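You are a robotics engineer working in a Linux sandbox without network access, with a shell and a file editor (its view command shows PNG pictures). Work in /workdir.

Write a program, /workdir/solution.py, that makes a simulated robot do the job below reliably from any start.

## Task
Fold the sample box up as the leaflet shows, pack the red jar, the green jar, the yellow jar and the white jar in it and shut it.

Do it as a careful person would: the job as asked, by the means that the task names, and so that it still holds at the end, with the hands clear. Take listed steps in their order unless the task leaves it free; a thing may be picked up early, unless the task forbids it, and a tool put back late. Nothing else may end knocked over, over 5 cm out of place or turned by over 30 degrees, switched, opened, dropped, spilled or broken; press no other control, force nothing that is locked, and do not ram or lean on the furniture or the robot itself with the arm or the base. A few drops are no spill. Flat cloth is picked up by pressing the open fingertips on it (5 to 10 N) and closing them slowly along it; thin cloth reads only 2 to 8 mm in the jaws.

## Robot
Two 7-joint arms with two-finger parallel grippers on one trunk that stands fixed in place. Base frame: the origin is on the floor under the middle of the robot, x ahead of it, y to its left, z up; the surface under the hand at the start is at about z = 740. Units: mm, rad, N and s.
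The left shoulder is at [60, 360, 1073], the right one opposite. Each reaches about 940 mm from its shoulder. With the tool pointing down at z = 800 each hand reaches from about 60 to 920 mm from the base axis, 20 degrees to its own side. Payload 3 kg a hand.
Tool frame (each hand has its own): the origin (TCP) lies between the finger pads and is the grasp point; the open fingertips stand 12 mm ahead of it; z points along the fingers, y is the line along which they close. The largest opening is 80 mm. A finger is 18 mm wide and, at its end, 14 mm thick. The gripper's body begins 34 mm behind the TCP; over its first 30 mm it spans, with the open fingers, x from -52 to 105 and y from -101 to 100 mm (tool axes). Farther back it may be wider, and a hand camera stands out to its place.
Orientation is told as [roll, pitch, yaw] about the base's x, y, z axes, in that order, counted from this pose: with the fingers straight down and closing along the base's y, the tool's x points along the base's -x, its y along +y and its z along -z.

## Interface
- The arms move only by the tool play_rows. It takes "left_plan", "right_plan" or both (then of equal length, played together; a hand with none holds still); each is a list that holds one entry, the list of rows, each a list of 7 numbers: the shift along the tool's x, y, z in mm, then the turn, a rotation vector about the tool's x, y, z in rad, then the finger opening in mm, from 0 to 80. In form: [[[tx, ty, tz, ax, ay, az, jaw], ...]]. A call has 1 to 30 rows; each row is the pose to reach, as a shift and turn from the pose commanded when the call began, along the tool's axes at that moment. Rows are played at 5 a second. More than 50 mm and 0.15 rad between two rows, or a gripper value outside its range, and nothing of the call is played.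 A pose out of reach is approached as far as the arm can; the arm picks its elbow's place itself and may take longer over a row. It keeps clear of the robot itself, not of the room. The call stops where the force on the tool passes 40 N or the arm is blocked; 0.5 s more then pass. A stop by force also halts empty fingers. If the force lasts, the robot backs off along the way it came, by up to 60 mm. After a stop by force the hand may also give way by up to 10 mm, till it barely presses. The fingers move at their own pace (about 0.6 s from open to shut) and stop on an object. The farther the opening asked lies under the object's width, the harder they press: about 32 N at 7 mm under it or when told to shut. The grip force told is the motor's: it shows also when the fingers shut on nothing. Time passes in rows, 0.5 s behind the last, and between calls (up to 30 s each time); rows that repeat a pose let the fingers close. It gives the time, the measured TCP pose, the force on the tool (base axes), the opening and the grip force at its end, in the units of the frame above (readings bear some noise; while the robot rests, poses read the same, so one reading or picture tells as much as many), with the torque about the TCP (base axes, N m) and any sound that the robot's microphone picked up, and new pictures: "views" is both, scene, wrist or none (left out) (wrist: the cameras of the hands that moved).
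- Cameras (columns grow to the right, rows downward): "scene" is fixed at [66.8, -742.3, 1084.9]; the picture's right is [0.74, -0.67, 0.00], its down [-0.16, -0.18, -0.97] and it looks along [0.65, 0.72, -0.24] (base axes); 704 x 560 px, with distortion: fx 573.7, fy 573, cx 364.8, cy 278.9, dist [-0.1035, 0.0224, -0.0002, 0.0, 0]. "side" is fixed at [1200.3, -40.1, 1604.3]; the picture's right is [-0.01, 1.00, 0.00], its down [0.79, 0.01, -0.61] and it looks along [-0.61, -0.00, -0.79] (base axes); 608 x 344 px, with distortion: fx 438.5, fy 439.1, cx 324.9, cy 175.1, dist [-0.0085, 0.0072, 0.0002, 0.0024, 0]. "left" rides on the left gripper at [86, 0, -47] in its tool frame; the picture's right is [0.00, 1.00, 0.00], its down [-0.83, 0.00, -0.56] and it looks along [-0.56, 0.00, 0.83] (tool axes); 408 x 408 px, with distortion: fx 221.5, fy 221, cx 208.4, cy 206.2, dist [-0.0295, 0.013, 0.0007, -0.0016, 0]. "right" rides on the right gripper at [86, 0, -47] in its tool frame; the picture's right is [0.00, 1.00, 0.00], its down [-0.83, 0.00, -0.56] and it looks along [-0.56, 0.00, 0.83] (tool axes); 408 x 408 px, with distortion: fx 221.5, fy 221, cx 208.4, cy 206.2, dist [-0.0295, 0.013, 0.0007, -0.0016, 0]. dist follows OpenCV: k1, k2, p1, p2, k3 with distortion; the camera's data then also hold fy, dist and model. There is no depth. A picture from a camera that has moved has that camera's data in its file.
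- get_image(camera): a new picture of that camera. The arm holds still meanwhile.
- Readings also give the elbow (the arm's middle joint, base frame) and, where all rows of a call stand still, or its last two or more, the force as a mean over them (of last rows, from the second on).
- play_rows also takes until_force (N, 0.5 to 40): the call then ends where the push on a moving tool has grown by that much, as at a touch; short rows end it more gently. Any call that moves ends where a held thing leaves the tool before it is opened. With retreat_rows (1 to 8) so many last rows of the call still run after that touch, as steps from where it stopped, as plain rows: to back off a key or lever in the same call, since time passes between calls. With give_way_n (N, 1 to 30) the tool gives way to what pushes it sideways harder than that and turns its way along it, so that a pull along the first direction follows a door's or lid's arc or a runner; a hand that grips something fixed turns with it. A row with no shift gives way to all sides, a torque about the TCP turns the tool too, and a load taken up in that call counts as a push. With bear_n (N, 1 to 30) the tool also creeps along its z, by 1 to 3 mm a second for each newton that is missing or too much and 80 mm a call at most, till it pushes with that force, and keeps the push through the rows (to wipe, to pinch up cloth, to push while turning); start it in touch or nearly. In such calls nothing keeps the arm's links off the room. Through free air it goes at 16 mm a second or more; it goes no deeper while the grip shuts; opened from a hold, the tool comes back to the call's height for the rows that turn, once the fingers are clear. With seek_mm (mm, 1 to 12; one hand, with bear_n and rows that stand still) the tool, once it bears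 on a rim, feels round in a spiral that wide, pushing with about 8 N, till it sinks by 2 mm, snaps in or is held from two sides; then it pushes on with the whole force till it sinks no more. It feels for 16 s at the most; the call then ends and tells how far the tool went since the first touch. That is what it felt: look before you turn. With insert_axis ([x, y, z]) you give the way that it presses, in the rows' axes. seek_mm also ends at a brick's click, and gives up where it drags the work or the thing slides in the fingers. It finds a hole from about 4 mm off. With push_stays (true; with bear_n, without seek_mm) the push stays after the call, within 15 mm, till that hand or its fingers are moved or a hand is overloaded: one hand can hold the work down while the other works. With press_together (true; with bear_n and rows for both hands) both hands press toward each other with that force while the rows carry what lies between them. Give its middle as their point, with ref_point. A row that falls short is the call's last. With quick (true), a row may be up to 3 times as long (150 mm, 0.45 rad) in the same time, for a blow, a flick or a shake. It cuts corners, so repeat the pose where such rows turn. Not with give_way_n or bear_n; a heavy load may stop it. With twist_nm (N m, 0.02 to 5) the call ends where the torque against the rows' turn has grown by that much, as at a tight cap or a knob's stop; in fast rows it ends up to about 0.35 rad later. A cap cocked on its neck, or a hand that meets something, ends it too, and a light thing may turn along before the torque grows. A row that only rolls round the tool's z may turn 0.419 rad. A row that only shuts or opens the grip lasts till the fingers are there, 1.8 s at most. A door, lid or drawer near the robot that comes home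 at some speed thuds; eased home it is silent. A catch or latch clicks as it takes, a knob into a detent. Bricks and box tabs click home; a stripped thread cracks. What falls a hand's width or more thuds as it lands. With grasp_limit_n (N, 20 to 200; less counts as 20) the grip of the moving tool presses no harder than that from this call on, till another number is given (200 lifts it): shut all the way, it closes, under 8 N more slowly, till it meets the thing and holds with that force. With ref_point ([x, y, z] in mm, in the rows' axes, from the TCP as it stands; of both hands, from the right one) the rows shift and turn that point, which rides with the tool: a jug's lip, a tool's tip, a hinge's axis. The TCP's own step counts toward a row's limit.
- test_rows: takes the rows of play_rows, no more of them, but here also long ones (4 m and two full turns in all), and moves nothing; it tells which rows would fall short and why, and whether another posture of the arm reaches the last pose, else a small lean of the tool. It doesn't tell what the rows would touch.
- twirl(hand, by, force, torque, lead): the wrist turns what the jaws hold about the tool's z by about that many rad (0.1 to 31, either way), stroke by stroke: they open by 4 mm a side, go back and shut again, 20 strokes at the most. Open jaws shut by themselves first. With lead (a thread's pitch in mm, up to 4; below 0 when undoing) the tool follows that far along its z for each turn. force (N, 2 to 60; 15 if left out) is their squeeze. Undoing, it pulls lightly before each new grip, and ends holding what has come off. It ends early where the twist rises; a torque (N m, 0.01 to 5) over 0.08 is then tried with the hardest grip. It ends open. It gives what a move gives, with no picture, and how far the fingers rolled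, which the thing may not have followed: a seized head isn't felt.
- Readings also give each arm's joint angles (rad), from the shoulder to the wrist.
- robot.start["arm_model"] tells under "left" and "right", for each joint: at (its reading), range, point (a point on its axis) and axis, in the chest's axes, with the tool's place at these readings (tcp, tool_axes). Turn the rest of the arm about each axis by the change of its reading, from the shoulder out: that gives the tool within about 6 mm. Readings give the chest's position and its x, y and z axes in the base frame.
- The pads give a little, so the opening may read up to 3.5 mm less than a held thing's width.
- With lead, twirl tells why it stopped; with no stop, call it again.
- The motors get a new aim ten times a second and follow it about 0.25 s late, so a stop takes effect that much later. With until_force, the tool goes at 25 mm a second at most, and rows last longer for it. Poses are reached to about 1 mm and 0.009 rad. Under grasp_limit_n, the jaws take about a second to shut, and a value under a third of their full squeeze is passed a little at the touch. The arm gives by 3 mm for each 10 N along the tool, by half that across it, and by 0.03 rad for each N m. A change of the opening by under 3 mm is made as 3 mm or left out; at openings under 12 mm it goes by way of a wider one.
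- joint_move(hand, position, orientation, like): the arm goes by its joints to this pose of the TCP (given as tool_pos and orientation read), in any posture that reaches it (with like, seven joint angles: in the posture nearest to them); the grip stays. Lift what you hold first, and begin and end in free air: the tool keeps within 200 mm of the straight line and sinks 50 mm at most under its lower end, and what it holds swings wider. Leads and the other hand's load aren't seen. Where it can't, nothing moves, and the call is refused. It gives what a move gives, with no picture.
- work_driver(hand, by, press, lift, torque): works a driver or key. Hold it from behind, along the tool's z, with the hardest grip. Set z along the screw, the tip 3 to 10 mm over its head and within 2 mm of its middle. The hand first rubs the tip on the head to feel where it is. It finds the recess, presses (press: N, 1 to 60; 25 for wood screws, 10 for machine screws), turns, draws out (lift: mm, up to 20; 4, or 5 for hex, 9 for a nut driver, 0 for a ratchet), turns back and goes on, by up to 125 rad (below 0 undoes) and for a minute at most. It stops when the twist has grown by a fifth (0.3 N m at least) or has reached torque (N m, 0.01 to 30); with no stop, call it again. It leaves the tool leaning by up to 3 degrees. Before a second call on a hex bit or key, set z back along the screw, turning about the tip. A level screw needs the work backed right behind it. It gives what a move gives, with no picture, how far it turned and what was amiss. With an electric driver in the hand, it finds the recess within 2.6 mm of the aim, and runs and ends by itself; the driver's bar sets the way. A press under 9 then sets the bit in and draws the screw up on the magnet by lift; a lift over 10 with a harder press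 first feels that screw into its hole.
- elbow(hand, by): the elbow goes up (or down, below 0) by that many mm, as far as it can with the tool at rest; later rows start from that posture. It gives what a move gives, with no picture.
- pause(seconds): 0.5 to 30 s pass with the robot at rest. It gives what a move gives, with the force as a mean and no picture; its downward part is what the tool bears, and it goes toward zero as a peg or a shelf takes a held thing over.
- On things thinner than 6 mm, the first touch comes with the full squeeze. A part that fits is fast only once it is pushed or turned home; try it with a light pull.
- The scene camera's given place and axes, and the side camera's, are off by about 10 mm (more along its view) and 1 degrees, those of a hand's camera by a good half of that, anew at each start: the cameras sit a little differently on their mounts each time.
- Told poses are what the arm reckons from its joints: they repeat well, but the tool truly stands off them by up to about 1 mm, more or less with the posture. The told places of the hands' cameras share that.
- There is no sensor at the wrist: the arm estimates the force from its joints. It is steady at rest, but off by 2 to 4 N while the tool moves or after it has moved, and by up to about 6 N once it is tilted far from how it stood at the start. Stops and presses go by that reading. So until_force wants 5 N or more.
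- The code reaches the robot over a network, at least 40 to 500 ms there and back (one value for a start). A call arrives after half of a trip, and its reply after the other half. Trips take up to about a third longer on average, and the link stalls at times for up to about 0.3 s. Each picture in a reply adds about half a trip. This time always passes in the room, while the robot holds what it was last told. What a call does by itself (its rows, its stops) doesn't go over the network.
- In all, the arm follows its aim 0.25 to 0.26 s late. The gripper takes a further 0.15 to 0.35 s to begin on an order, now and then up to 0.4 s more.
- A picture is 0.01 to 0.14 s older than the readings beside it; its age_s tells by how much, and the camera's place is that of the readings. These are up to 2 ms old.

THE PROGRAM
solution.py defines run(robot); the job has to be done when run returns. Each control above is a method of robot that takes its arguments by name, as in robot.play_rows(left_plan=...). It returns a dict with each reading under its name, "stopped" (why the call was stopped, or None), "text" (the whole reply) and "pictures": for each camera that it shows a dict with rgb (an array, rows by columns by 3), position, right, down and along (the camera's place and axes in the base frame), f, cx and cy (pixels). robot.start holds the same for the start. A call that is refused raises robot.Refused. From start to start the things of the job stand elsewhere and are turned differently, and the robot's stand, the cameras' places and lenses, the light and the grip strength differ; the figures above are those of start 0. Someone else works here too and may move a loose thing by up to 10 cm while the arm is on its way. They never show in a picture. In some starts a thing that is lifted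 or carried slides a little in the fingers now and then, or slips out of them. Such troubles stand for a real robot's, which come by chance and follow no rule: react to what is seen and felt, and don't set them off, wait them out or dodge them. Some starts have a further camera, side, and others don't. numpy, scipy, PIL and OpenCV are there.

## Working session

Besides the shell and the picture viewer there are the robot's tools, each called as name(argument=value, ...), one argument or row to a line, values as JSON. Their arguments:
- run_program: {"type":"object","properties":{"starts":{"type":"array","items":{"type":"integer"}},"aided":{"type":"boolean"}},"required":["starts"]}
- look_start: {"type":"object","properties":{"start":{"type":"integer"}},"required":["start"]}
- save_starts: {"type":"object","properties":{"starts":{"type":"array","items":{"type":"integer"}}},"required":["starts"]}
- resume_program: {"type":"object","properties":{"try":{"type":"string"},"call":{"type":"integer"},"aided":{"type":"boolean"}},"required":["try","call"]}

Start 0 reads:
t: 0.0
left_tool_pos: [568.9, 324.7, 1047.0]
left_orientation: [0.0, 0.0, 0.0]
left_wrist_force: [0.0, 0.0, 0.0]
left_torque: [0.0, 0.0, 0.0]
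left_gripper_width: 80.0
left_gripper_force: 0.0
left_joint angles: [0.014, -0.086, 0.054, 2.234, 0.005, 0.993, 0.065]
left_elbow: [115.0, 355.0, 1394.8]
right_tool_pos: [622.7, -208.4, 1045.6]
right_orientation: [0.0, 0.0, 0.0]
right_wrist_force: [0.0, 0.0, 0.0]
right_torque: [0.0, 0.0, 0.0]
right_gripper_width: 80.0
right_gripper_force: 0.2
right_joint angles: [0.19, 0.127, 0.077, 1.974, -0.012, 1.038, 0.271]
right_elbow: [177.9, -331.0, 1376.0]
chest position: [-0.1, -0.0, 1072.9]
chest axes: [[1.0, -0.0002, 0.0], [0.0002, 1.0, 0.0], [0.0, 0.0, 1.0]]
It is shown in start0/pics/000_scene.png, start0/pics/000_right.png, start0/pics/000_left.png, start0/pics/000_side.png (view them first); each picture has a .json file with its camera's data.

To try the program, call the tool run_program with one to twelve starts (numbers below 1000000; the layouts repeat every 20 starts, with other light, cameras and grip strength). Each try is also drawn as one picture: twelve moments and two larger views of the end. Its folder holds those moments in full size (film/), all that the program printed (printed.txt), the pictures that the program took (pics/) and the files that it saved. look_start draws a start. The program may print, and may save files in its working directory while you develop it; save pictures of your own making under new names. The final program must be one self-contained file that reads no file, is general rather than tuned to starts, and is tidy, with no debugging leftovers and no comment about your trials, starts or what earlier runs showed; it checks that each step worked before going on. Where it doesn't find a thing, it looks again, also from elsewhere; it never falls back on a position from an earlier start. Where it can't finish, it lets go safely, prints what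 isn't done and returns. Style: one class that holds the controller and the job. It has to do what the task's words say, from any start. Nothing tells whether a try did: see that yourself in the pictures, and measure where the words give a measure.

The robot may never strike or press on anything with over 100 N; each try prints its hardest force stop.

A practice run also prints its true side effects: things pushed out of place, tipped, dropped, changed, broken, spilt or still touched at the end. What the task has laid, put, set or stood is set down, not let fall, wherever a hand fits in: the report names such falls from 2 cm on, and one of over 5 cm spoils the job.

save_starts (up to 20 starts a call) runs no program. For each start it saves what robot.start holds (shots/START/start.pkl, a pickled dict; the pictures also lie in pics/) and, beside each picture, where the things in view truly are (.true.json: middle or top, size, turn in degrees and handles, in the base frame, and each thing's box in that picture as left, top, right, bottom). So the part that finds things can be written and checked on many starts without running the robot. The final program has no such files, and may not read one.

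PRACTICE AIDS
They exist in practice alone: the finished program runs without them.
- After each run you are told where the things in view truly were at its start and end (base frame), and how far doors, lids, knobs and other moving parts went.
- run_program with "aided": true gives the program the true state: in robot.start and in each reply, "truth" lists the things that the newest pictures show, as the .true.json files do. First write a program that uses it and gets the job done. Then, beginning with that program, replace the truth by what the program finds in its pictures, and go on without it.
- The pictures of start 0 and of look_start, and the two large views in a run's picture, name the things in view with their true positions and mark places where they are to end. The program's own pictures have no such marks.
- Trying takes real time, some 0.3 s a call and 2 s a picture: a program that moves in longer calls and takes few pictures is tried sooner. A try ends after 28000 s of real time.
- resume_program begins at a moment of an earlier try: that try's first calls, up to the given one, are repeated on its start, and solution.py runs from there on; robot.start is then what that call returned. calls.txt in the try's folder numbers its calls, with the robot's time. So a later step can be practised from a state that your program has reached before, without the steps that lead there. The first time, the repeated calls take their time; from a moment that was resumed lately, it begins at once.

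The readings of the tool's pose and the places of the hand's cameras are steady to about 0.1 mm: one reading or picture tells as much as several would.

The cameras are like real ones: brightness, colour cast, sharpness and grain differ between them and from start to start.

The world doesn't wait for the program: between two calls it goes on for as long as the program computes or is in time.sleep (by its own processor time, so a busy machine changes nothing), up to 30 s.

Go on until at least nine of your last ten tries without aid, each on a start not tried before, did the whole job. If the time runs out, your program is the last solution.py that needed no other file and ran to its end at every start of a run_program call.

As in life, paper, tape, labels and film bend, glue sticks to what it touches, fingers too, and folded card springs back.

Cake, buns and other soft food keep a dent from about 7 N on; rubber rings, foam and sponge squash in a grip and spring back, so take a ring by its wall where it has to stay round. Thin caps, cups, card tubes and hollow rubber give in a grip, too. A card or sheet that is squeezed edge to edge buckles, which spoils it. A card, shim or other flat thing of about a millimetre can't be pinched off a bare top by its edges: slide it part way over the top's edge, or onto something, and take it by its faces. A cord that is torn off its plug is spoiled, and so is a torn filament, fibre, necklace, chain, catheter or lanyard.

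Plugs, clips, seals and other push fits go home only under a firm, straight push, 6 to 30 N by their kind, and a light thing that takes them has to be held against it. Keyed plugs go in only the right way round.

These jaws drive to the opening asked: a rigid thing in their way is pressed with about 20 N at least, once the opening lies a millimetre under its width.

```bash
cd /workdir; ls -laR . | head -50; cat start0/pics/*.json; nproc; python3 -c "import cv2, scipy, numpy; print(cv2.__version__, scipy.__version__, numpy.__version__)"
```

```text
.:
total 16
drwxr-xr-x  4 agent agent 4096 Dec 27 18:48 .
drwxr-xr-x 22 root  root  4096 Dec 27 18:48 ..
drwxr-xr-x  2 agent agent 4096 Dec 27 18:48 pics
drwxr-xr-x  3 agent agent 4096 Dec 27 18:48 start0

./pics:
total 8
drwxr-xr-x 2 agent agent 4096 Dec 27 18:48 .
drwxr-xr-x 4 agent agent 4096 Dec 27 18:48 ..

./start0:
total 12
drwxr-xr-x 3 agent agent 4096 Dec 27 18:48 .
drwxr-xr-x 4 agent agent 4096 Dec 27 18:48 ..
drwxr-xr-x 2 agent agent 4096 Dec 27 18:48 pics

./start0/pics:
total 1152
drwxr-xr-x 2 agent agent   4096 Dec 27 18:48 .
drwxr-xr-x 3 agent agent   4096 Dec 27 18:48 ..
-rw-r--r-- 1 agent agent    272 Jan  1  1970 000_left.json
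-rw-r--r-- 1 agent agent 179475 Jan  1  1970 000_left.png
-rw-r--r-- 1 agent agent    269 Jan  1  1970 000_right.json
-rw-r--r-- 1 agent agent 224662 Jan  1  1970 000_right.png
-rw-r--r-- 1 agent agent    271 Jan  1  1970 000_scene.json
-rw-r--r-- 1 agent agent 495116 Jan  1  1970 000_scene.png
-rw-r--r-- 1 agent agent    268 Jan  1  1970 000_side.json
-rw-r--r-- 1 agent agent 253873 Jan  1  1970 000_side.png
{"position": [483.7, 324.9, 1094.4], "right": [0.0004, 1.0, -0.0012], "down": [0.8273, 0.0002, 0.5618], "along": [0.5618, -0.0012, -0.8273], "f": 221.5, "cx": 208.4, "cy": 206.2, "fy": 221.0, "dist": [-0.0295, 0.013, 0.0007, -0.0016, 0], "model": "radial", "age_s": 0.047}{"position": [535.2, -208.8, 1093.2], "right": [0.0007, 1.0, -0.0013], "down": [0.827, 0.0001, 0.562], "along": [0.562, -0.0014, -0.827], "f": 221.5, "cx": 208.4, "cy": 206.2, "fy": 221.0, "dist": [-0.0295, 0.013, 0.0007, -0.0016, 0], "model": "radial", "age_s": 0.022}{"position": [66.8, -742.3, 1084.9], "right": [0.7426, -0.6698, 0.0], "down": [-0.1625, -0.1801, -0.9701], "along": [0.6498, 0.7204, -0.2426], "f": 573.7, "cx": 364.8, "cy": 278.9, "fy": 573.0, "dist": [-0.1035, 0.0224, -0.0002, 0.0, 0], "model": "radial", "age_s": 0.06}{"position": [1200.3, -40.1, 1604.3], "right": [-0.007, 1.0, 0.0], "down": [0.789, 0.0055, -0.6144], "along": [-0.6144, -0.0043, -0.789], "f": 438.5, "cx": 324.9, "cy": 175.1, "fy": 439.1, "dist": [-0.0085, 0.0072, 0.0002, 0.0024, 0], "model": "radial", "age_s": 0.11}2
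4.12.0 1.16.1 2.3.5
```

View /workdir/start0/pics/000_scene.png

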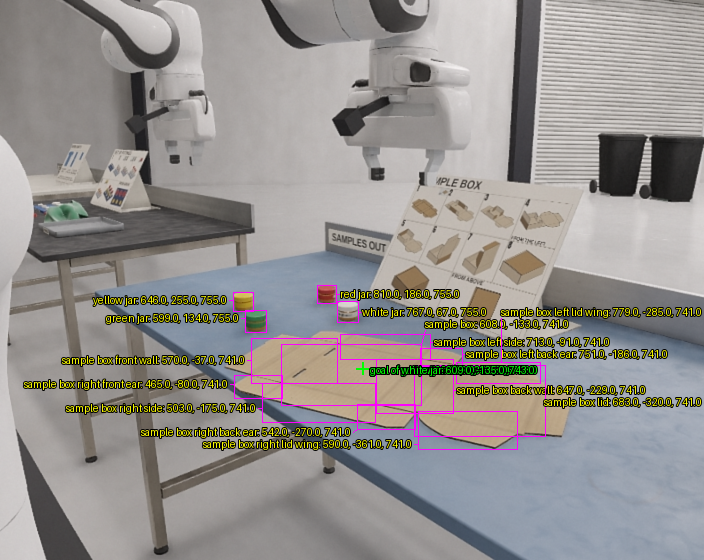

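View /workdir/start0/pics/000_side.png

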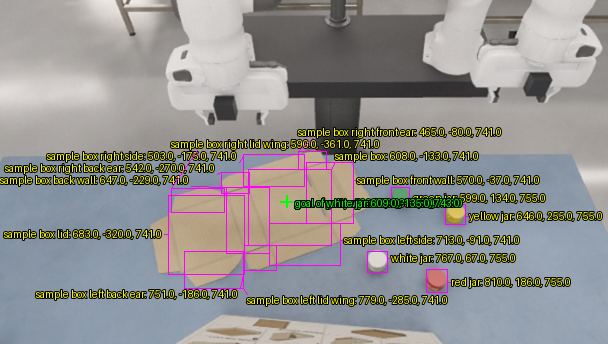

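View /workdir/start0/pics/000_left.png

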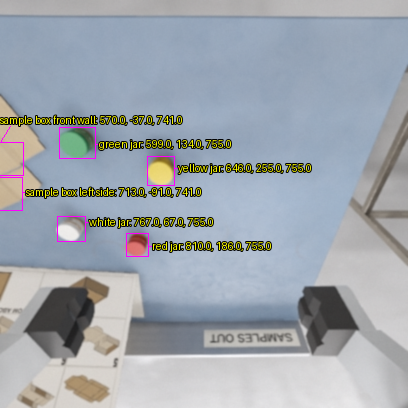

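View /workdir/start0/pics/000_right.png

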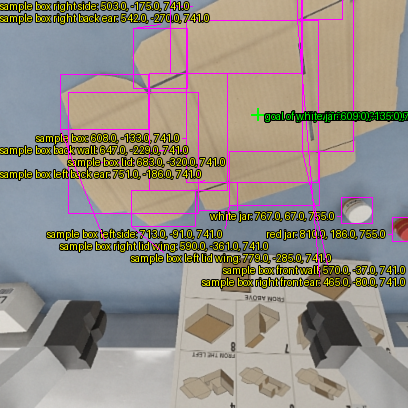

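save_starts(
  starts=[0,1,2,3,4,5,6,7,8,9,10,11,12,13,14,15,16,17,18,19],
)

```text
shots/0: start.pkl, pics/000_scene.true.json, pics/000_right.true.json, pics/000_left.true.json, pics/000_side.true.json
shots/1: start.pkl, pics/000_scene.true.json, pics/000_right.true.json, pics/000_left.true.json, pics/000_side.true.json
shots/2: start.pkl, pics/000_scene.true.json, pics/000_right.true.json, pics/000_left.true.json, pics/000_side.true.json
shots/3: start.pkl, pics/000_scene.true.json, pics/000_right.true.json, pics/000_left.true.json, pics/000_side.true.json
shots/4: start.pkl, pics/000_scene.true.json, pics/000_right.true.json, pics/000_left.true.json, pics/000_side.true.json
shots/5: start.pkl, pics/000_scene.true.json, pics/000_right.true.json, pics/000_left.true.json, pics/000_side.true.json
shots/6: start.pkl, pics/000_scene.true.json, pics/000_right.true.json, pics/000_left.true.json, pics/000_side.true.json
shots/7: start.pkl, pics/000_scene.true.json, pics/000_right.true.json, pics/000_left.true.json, pics/000_side.true.json
shots/8: start.pkl, pics/000_scene.true.json, pics/000_right.true.json, pics/000_left.true.json, pics/000_side.true.json
shots/9: start.pkl, pics/000_scene.true.json, pics/000_right.true.json, pics/000_left.true.json, pics/000_side.true.json
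shots/10: start.pkl, pics/000_scene.true.json, pics/000_right.true.json, pics/000_left.true.json, pics/000_side.true.json
shots/11: start.pkl, pics/000_scene.true.json, pics/000_right.true.json, pics/000_left.true.json, pics/000_side.true.json
shots/12: start.pkl, pics/000_scene.true.json, pics/000_right.true.json, pics/000_left.true.json, pics/000_side.true.json
shots/13: start.pkl, pics/000_scene.true.json, pics/000_right.true.json, pics/000_left.true.json, pics/000_side.true.json
shots/14: start.pkl, pics/000_scene.true.json, pics/000_right.true.json, pics/000_left.true.json, pics/000_side.true.json
shots/15: start.pkl, pics/000_scene.true.json, pics/000_right.true.json, pics/000_left.true.json, pics/000_side.true.json
shots/16: start.pkl, pics/000_scene.true.json, pics/000_right.true.json, pics/000_left.true.json, pics/000_side.true.json
shots/17: start.pkl, pics/000_scene.true.json, pics/000_right.true.json, pics/000_left.true.json, pics/000_side.true.json
shots/18: start.pkl, pics/000_scene.true.json, pics/000_right.true.json, pics/000_left.true.json, pics/000_side.true.json
shots/19: start.pkl, pics/000_scene.true.json, pics/000_right.true.json, pics/000_left.true.json, pics/000_side.true.json
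```

```bash
cd /workdir; ls -R shots/0; cat shots/0/pics/000_scene.true.json; echo; python3 -c "
import pickle
d=pickle.load(open('shots/0/start.pkl','rb'))
for k,v in d.items():
    if k=='pictures':
        for c,p in v.items(): print(c,{kk:(vv.shape if kk=='rgb' else vv) for kk,vv in p.items()})
    else: print(k,':',v)
"
```

```text
shots/0:
pics
start.pkl

shots/0/pics:
000_left.json
000_left.png
000_left.true.json
000_right.json
000_right.png
000_right.true.json
000_scene.json
000_scene.png
000_scene.true.json
000_side.json
000_side.png
000_side.true.json
{"time_s": 0.0, "things": [{"name": "sample box", "centre": [608.0, -133.0, 741.0], "size": [173.0, 153.0, 3.0], "yaw": -158.0, "tilt": 0, "foot_top_z": [740.0, 743.0], "box": [281, 344, 421, 405]}, {"name": "red jar", "centre": [810.0, 186.0, 755.0], "size": [39.0, 39.0, 30.0], "yaw": 52.0, "tilt": 0, "foot_top_z": [740.0, 770.0], "box": [317, 285, 336, 303]}, {"name": "sample box inside", "top": [609.0, -135.0, 743.0], "size": [146.0, 116.0], "yaw": -158.0}, {"name": "green jar", "centre": [599.0, 134.0, 755.0], "size": [39.0, 39.0, 30.0], "yaw": -159.0, "tilt": 0, "foot_top_z": [740.0, 770.0], "box": [245, 310, 266, 332]}, {"name": "yellow jar", "centre": [646.0, 255.0, 755.0], "size": [39.0, 39.0, 30.0], "yaw": 173.0, "tilt": 0, "foot_top_z": [740.0, 770.0], "box": [233, 292, 253, 311]}, {"name": "white jar", "centre": [767.0, 67.0, 755.0], "size": [39.0, 39.0, 30.0], "yaw": -64.0, "tilt": 0, "foot_top_z": [740.0, 770.0], "box": [337, 301, 358, 322]}, {"name": "sample box back wall", "centre": [647.0, -229.0, 741.0], "moves": "turns", "axis": [-0.93, -0.37, 0.0], "pivot": [637.0, -204.0, 741.0], "now": -0.0, "shut_open": [90.0, 0.0], "box": [376, 359, 453, 413]}, {"name": "sample box right back ear", "centre":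 [542.0, -270.0, 741.0], "handles": [[554.0, -290.0, 741.0]], "moves": "turns", "axis": [-0.93, -0.37, 0.0], "pivot": [530.0, -243.0, 741.0], "now": 0.0, "shut_open": [90.0, 0.0], "box": [357, 404, 415, 429]}, {"name": "sample box right side", "centre": [503.0, -175.0, 741.0], "moves": "turns", "axis": [-0.37, 0.93, 0.0], "pivot": [528.0, -165.0, 741.0], "now": -0.0, "shut_open": [90.0, 0.0], "box": [262, 383, 375, 422]}, {"name": "sample box lid", "centre": [683.0, -320.0, 741.0], "moves": "turns", "axis": [-0.93, -0.37, 0.0], "pivot": [657.0, -254.0, 741.0], "now": 0.0, "shut_open": [90.0, 0.0], "box": [414, 365, 545, 436]}, {"name": "sample box left back ear", "centre": [751.0, -186.0, 741.0], "handles": [[750.0, -211.0, 741.0]], "moves": "turns", "axis": [-0.93, -0.37, 0.0], "pivot": [741.0, -159.0, 741.0], "now": 0.0, "shut_open": [90.0, 0.0], "box": [420, 348, 462, 366]}, {"name": "sample box left side", "centre": [713.0, -91.0, 741.0], "moves": "turns", "axis": [0.37, -0.93, 0.0], "pivot": [689.0, -101.0, 741.0], "now": -0.0, "shut_open": [90.0, 0.0], "box": [340, 334, 430, 359]}, {"name": "sample box right lid wing", "centre": [590.0, -361.0, 741.0], "handles": [[579.0, -379.0, 741.0]], "moves": "turns", "axis": [-0.37, 0.93, 0.0], "pivot": [607.0, -351.0, 741.0], "now": 0.0, "shut_open": [90.0, 0.0], "box": [418, 411, 517, 449]}, {"name": "sample box left lid wing", "centre": [779.0, -285.0, 741.0], "handles": [[800.0, -290.0, 741.0]], "moves": "turns", "axis": [0.37, -0.93, 0.0], "pivot": [759.0, -290.0, 741.0], "now": 0.0, "shut_open": [90.0, 0.0], "box": [456, 362, 540, 383]}, {"name": "sample box front wall", "centre": [570.0, -37.0, 741.0], "moves": "turns", "axis": [0.93, 0.37, 0.0], "pivot": [580.0, -62.0, 741.0], "now": -0.0, "shut_open": [90.0, 0.0], "box":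 [251, 338, 337, 383]}, {"name": "sample box right front ear", "centre": [465.0, -80.0, 741.0], "handles": [[461.0, -57.0, 741.0]], "moves": "turns", "axis": [0.93, 0.37, 0.0], "pivot": [476.0, -108.0, 741.0], "now": -0.0, "shut_open": [90.0, 0.0], "box": [234, 375, 282, 398]}]}
stopped : None
text : t: 0.0
left_tool_pos: [568.9, 324.7, 1047.0]
left_orientation: [0.0, 0.0, 0.0]
left_wrist_force: [0.0, 0.0, 0.0]
left_torque: [0.0, 0.0, 0.0]
left_gripper_width: 80.0
left_gripper_force: 0.0
left_joint angles: [0.014, -0.086, 0.054, 2.234, 0.005, 0.993, 0.065]
left_elbow: [115.0, 355.0, 1394.8]
right_tool_pos: [622.7, -208.4, 1045.6]
right_orientation: [0.0, 0.0, 0.0]
right_wrist_force: [0.0, 0.0, 0.0]
right_torque: [0.0, 0.0, 0.0]
right_gripper_width: 80.0
right_gripper_force: 0.2
right_joint angles: [0.19, 0.127, 0.077, 1.974, -0.012, 1.038, 0.271]
right_elbow: [177.9, -331.0, 1376.0]
chest position: [-0.1, -0.0, 1072.9]
chest axes: [[1.0, -0.0002, 0.0], [0.0002, 1.0, 0.0], [0.0, 0.0, 1.0]]
t : 0.0
left_tool_pos : [568.9, 324.7, 1047.0]
left_orientation : [0.0, 0.0, 0.0]
left_wrist_force : [0.0, 0.0, 0.0]
left_torque : [0.0, 0.0, 0.0]
left_gripper_width : 80.0
left_gripper_force : 0.0
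left_joint angles : [0.014, -0.086, 0.054, 2.234, 0.005, 0.993, 0.065]
left_elbow : [115.0, 355.0, 1394.8]
right_tool_pos : [622.7, -208.4, 1045.6]
right_orientation : [0.0, 0.0, 0.0]
right_wrist_force : [0.0, 0.0, 0.0]
right_torque : [0.0, 0.0, 0.0]
right_gripper_width : 80.0
right_gripper_force : 0.2
right_joint angles : [0.19, 0.127, 0.077, 1.974, -0.012, 1.038, 0.271]
right_elbow : [177.9, -331.0, 1376.0]
chest position : [-0.1, -0.0, 1072.9]
chest axes : [[1.0, -0.0002, 0.0], [0.0002, 1.0, 0.0], [0.0, 0.0, 1.0]]
scene {'position': array([  66.8, -742.3, 1084.9]), 'right': array([ 0.7426, -0.6698,  0.    ]), 'down': array([-0.1625, -0.1801, -0.9701]), 'along': array([ 0.6498,  0.7204, -0.2426]), 'f': 573.7, 'cx': 364.8, 'cy': 278.9, 'fy': 573.0, 'dist': array([-0.1035,  0.0224, -0.0002,  0.    ,  0.    ]), 'model': 'radial', 'age_s': 0.06, 'rgb': (560, 704, 3)}
right {'position': array([ 535.2, -208.8, 1093.2]), 'right': array([ 7.0e-04,  1.0e+00, -1.3e-03]), 'down': array([8.27e-01, 1.00e-04, 5.62e-01]), 'along': array([ 0.562 , -0.0014, -0.827 ]), 'f': 221.5, 'cx': 208.4, 'cy': 206.2, 'fy': 221.0, 'dist': array([-0.0295,  0.013 ,  0.0007, -0.0016,  0.    ]), 'model': 'radial', 'age_s': 0.022, 'rgb': (408, 408, 3)}
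left {'position': array([ 483.7,  324.9, 1094.4]), 'right': array([ 4.0e-04,  1.0e+00, -1.2e-03]), 'down': array([8.273e-01, 2.000e-04, 5.618e-01]), 'along': array([ 0.5618, -0.0012, -0.8273]), 'f': 221.5, 'cx': 208.4, 'cy': 206.2, 'fy': 221.0, 'dist': array([-0.0295,  0.013 ,  0.0007, -0.0016,  0.    ]), 'model': 'radial', 'age_s': 0.047, 'rgb': (408, 408, 3)}
side {'position': array([1200.3,  -40.1, 1604.3]), 'right': array([-0.007,  1.   ,  0.   ]), 'down': array([ 0.789 ,  0.0055, -0.6144]), 'along': array([-0.6144, -0.0043, -0.789 ]), 'f': 438.5, 'cx': 324.9, 'cy': 175.1, 'fy': 439.1, 'dist': array([-0.0085,  0.0072,  0.0002,  0.0024,  0.    ]), 'model': 'radial', 'age_s': 0.11, 'rgb': (344, 608, 3)}
arm_model : {'left': {'at': [0.01361, -0.08552, 0.05445, 2.23455, 0.00559, 0.99239, 0.06475], 'range': [[-2.86234, 2.86234], [-1.72788, 1.72788], [-2.86234, 2.86234], [0.10472, 3.03687], [-2.86234, 2.86234], [-0.57596, 3.12414], [-3.64774, 2.07694]], 'point': [[60.0, 360.0, 0.0], [60.0, 360.0, 0.0], [33.0, 360.4, 314.8], [115.0, 354.8, 321.9], [480.9, 330.6, 181.1], [480.9, 330.6, 181.1], [568.7, 324.9, 74.1]], 'axis': [[0.0, 0.0, -1.0], [0.0137, 0.9999, 0.0], [0.0854, -0.0012, -0.9963], [0.0678, 0.9977, 0.0046], [-0.8356, 0.0542, 0.5466], [0.0648, 0.9979, 0.0], [-0.0001, 0.0, 1.0]], 'slides': [False, False, False, False, False, False, False], 'tcp': [568.7, 324.9, -25.9], 'tool_axes': [[-1.0, 0.0001, -0.0001], [0.0001, 1.0, 0.0], [0.0001, 0.0, -1.0]]}, 'right': {'at': [0.18937, 0.12776, 0.07679, 1.97432, -0.01152, 1.03934, 0.27122], 'range': [[-2.86234, 2.86234], [-1.72788, 1.72788], [-2.86234, 2.86234], [0.10472, 3.03687], [-2.86234, 2.86234], [-0.57596, 3.12414], [-3.64774, 2.07694]], 'point': [[60.0, -360.0, 0.0], [60.0, -360.0, 0.0], [99.6, -352.4, 313.4], [178.5,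 -330.8, 302.9], [538.0, -231.8, 179.6], [538.0, -231.8, 179.6], [622.8, -208.3, 72.7]], 'axis': [[0.0, 0.0, 1.0], [-0.1882, 0.9821, 0.0], [0.1252, 0.024, 0.9918], [-0.2624, 0.9649, 0.0098], [0.8308, 0.231, -0.5064], [-0.268, 0.9634, -0.0001], [0.0005, 0.0001, -1.0]], 'slides': [False, False, False, False, False, False, False], 'tcp': [622.9, -208.3, -27.3], 'tool_axes': [[-1.0, 0.0, -0.0005], [0.0, 1.0, 0.0001], [0.0005, 0.0001, -1.0]]}}
```

```bash
cd /workdir; python3 -c "
import cv2, numpy as np
a=cv2.imread('shots/0/pics/000_scene.png')
c=a[160:460,210:610]
cv2.imwrite('/tmp/a.png',cv2.resize(c,None,fx=3.5,fy=3.5,interpolation=cv2.INTER_CUBIC))
ims=[]
for s in range(20):
    a=cv2.imread(f'shots/{s}/pics/000_scene.png')
    ims.append(cv2.resize(a,(440,350)))
g=np.vstack([np.hstack(ims[i*4:i*4+4]) for i in range(5)])
cv2.imwrite('/tmp/g.png',g)
import json
for s in range(20):
    T={}
    for c in ['scene','left','right','side']:
        try:
            for t in json.load(open(f'shots/{s}/pics/000_{c}.true.json'))['things']: T[t['name']]=t
        except Exception as e: pass
    b=T['sample box']
    import os,pickle
    d=pickle.load(open(f'shots/{s}/start.pkl','rb'))
    print(s,b['centre'],b['size'],b['yaw'],T.get('sample box inside',{}).get('size'),[(n[:-4],T[n]['centre'][:2],T[n]['size'][::2]) for n in T if 'jar' in n], list(d['pictures']), d['left_tool_pos'], d['right_tool_pos'])
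    print('    ',[n for n in T if 'jar' not in n and 'sample box' not in n])
"
```

```text
0 [608.0, -133.0, 741.0] [173.0, 153.0, 3.0] -158.0 [146.0, 116.0] [('red', [810.0, 186.0], [39.0, 30.0]), ('green', [599.0, 134.0], [39.0, 30.0]), ('yellow', [646.0, 255.0], [39.0, 30.0]), ('white', [767.0, 67.0], [39.0, 30.0])] ['scene', 'right', 'left', 'side'] [568.9, 324.7, 1047.0] [622.7, -208.4, 1045.6]
     []
1 [571.0, -194.0, 741.0] [173.0, 153.0, 3.0] 170.0 [146.0, 116.0] [('red', [571.0, 113.0], [39.0, 30.0]), ('green', [587.0, 230.0], [39.0, 30.0]), ('yellow', [456.0, 171.0], [39.0, 30.0]), ('white', [721.0, 156.0], [39.0, 30.0])] ['scene', 'right', 'left', 'side'] [578.8, 290.5, 986.5] [503.8, -210.1, 982.4]
     []
2 [470.0, -57.0, 741.0] [173.0, 153.0, 3.0] 180.0 [146.0, 116.0] [('red', [502.0, 350.0], [39.0, 30.0]), ('green', [417.0, 248.0], [39.0, 30.0]), ('yellow', [497.0, 210.0], [39.0, 30.0]), ('white', [342.0, 332.0], [39.0, 30.0])] ['scene', 'right', 'left', 'side'] [453.4, 506.6, 1044.2] [633.1, -45.3, 1057.1]
     ['box leaflet']
3 [497.0, -64.0, 741.0] [173.0, 153.0, 3.0] 164.0 [146.0, 116.0] [('red', [572.0, 203.0], [39.0, 30.0]), ('green', [516.0, 294.0], [39.0, 30.0]), ('yellow', [471.0, 183.0], [39.0, 30.0]), ('white', [586.0, 378.0], [39.0, 30.0])] ['scene', 'right', 'left', 'side'] [504.1, 362.4, 1033.0] [690.8, -113.2, 1037.1]
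     ['box leaflet']
4 [493.0, -123.0, 741.0] [173.0, 153.0, 3.0] -171.0 [146.0, 116.0] [('red', [601.0, 144.0], [39.0, 30.0]), ('green', [733.0, 152.0], [39.0, 30.0]), ('yellow', [458.0, 145.0], [39.0, 30.0]), ('white', [527.0, 349.0], [39.0, 30.0])] ['scene', 'right', 'left', 'side'] [546.1, 293.5, 1009.6] [502.2, -151.8, 1038.9]
     []
5 [590.0, -44.0, 741.0] [173.0, 153.0, 3.0] 177.0 [146.0, 116.0] [('red', [525.0, 190.0], [39.0, 30.0]), ('green', [535.0, 294.0], [39.0, 30.0]), ('yellow', [401.0, 87.0], [39.0, 30.0]), ('white', [440.0, 187.0], [39.0, 30.0])] ['scene', 'right', 'left', 'side'] [474.6, 376.5, 999.6] [480.4, -68.5, 985.0]
     []
6 [576.0, -139.0, 741.0] [173.0, 153.0, 3.0] -151.0 [146.0, 116.0] [('red', [685.0, 312.0], [39.0, 30.0]), ('green', [659.0, 214.0], [39.0, 30.0]), ('yellow', [526.0, 192.0], [39.0, 30.0]), ('white', [666.0, 142.0], [39.0, 30.0])] ['scene', 'right', 'left', 'side'] [459.8, 241.3, 991.1] [559.0, -144.1, 1057.8]
     []
7 [680.0, -231.0, 741.0] [173.0, 153.0, 3.0] 164.0 [146.0, 116.0] [('red', [592.0, 46.0], [39.0, 30.0]), ('green', [515.0, -65.0], [39.0, 30.0]), ('yellow', [525.0, 123.0], [39.0, 30.0]), ('white', [697.0, 46.0], [39.0, 30.0])] ['scene', 'right', 'left', 'side'] [503.9, 203.4, 1032.4] [457.1, -298.7, 1023.1]
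     []
8 [532.0, -40.0, 741.0] [173.0, 153.0, 3.0] 149.0 [146.0, 116.0] [('red', [452.0, 312.0], [39.0, 30.0]), ('green', [606.0, 278.0], [39.0, 30.0]), ('yellow', [457.0, 221.0], [39.0, 30.0]), ('white', [380.0, 245.0], [39.0, 30.0])] ['scene', 'right', 'left', 'side'] [461.4, 391.5, 990.8] [574.7, -137.9, 1060.7]
     ['box leaflet']
9 [494.0, -159.0, 741.0] [173.0, 153.0, 3.0] 163.0 [146.0, 116.0] [('red', [475.0, 135.0], [39.0, 30.0]), ('green', [584.0, 96.0], [39.0, 30.0]), ('yellow', [411.0, 55.0], [39.0, 30.0]), ('white', [690.0, 82.0], [39.0, 30.0])] ['scene', 'right', 'left', 'side'] [491.4, 204.3, 972.1] [534.3, -191.6, 1070.6]
     ['box leaflet']
10 [579.0, -130.0, 741.0] [173.0, 153.0, 3.0] -167.0 [146.0, 116.0] [('red', [633.0, 221.0], [39.0, 30.0]), ('green', [644.0, 160.0], [39.0, 30.0]), ('yellow', [662.0, 300.0], [39.0, 30.0]), ('white', [518.0, 234.0], [39.0, 30.0])] ['scene', 'right', 'left', 'side'] [495.5, 225.5, 1022.0] [613.1, -154.1, 1027.8]
     []
11 [631.0, -44.0, 741.0] [173.0, 153.0, 3.0] 153.0 [146.0, 116.0] [('red', [652.0, 232.0], [39.0, 30.0]), ('green', [766.0, 241.0], [39.0, 30.0]), ('yellow', [740.0, 176.0], [39.0, 30.0]), ('white', [565.0, 218.0], [39.0, 30.0])] ['scene', 'right', 'left', 'side'] [492.0, 331.9, 1006.2] [544.3, -131.3, 973.0]
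     []
12 [456.0, -41.0, 741.0] [173.0, 153.0, 3.0] -153.0 [146.0, 116.0] [('red', [440.0, 215.0], [39.0, 30.0]), ('green', [477.0, 291.0], [39.0, 30.0]), ('yellow', [627.0, 243.0], [39.0, 30.0]), ('white', [506.0, 169.0], [39.0, 30.0])] ['scene', 'right', 'left', 'side'] [467.8, 361.4, 1064.2] [483.8, -37.4, 1008.3]
     []
13 [635.0, -113.0, 741.0] [173.0, 153.0, 3.0] 151.0 [146.0, 116.0] [('red', [762.0, 224.0], [39.0, 30.0]), ('green', [744.0, 118.0], [39.0, 30.0]), ('yellow', [580.0, 111.0], [39.0, 30.0]), ('white', [574.0, 303.0], [39.0, 30.0])] ['scene', 'right', 'left', 'side'] [576.7, 256.4, 1077.3] [629.1, -212.0, 1030.5]
     []
14 [560.0, -85.0, 741.0] [173.0, 153.0, 3.0] -149.0 [146.0, 116.0] [('red', [680.0, 245.0], [39.0, 30.0]), ('green', [580.0, 147.0], [39.0, 30.0]), ('yellow', [476.0, 247.0], [39.0, 30.0]), ('white', [558.0, 260.0], [39.0, 30.0])] ['scene', 'right', 'left', 'side'] [458.9, 390.5, 1062.5] [482.9, -47.3, 1030.5]
     []
15 [579.0, -238.0, 741.0] [173.0, 153.0, 3.0] -180.0 [146.0, 116.0] [('red', [521.0, 209.0], [39.0, 30.0]), ('green', [452.0, 32.0], [39.0, 30.0]), ('yellow', [689.0, 45.0], [39.0, 30.0]), ('white', [623.0, 246.0], [39.0, 30.0])] ['scene', 'right', 'left', 'side'] [624.7, 251.7, 991.3] [647.9, -241.1, 1004.1]
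     ['box leaflet']
16 [620.0, -8.0, 741.0] [173.0, 153.0, 3.0] 179.0 [146.0, 116.0] [('red', [430.0, 247.0], [39.0, 30.0]), ('green', [505.0, 216.0], [39.0, 30.0]), ('yellow', [624.0, 235.0], [39.0, 30.0]), ('white', [727.0, 222.0], [39.0, 30.0])] ['scene', 'right', 'left', 'side'] [553.6, 420.3, 1063.8] [654.9, -161.6, 1059.6]
     ['box leaflet']
17 [560.0, -90.0, 741.0] [173.0, 153.0, 3.0] 154.0 [146.0, 116.0] [('red', [567.0, 169.0], [39.0, 30.0]), ('green', [521.0, 234.0], [39.0, 30.0]), ('yellow', [723.0, 218.0], [39.0, 30.0]), ('white', [614.0, 331.0], [39.0, 30.0])] ['scene', 'right', 'left', 'side'] [588.2, 363.9, 973.6] [536.5, -157.9, 1003.8]
     []
18 [508.0, -195.0, 741.0] [173.0, 153.0, 3.0] -166.0 [146.0, 116.0] [('red', [603.0, 18.0], [39.0, 30.0]), ('green', [465.0, 111.0], [39.0, 30.0]), ('yellow', [397.0, 77.0], [39.0, 30.0]), ('white', [544.0, 174.0], [39.0, 30.0])] ['scene', 'right', 'left', 'side'] [647.0, 169.8, 974.7] [641.1, -246.3, 1006.3]
     ['box leaflet']
19 [477.0, -69.0, 741.0] [173.0, 153.0, 3.0] -172.0 [146.0, 116.0] [('red', [452.0, 228.0], [39.0, 30.0]), ('green', [672.0, 105.0], [39.0, 30.0]), ('yellow', [520.0, 205.0], [39.0, 30.0]), ('white', [558.0, 311.0], [39.0, 30.0])] ['scene', 'right', 'left', 'side'] [536.0, 354.4, 1003.4] [479.2, -75.2, 1051.6]
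     []
```

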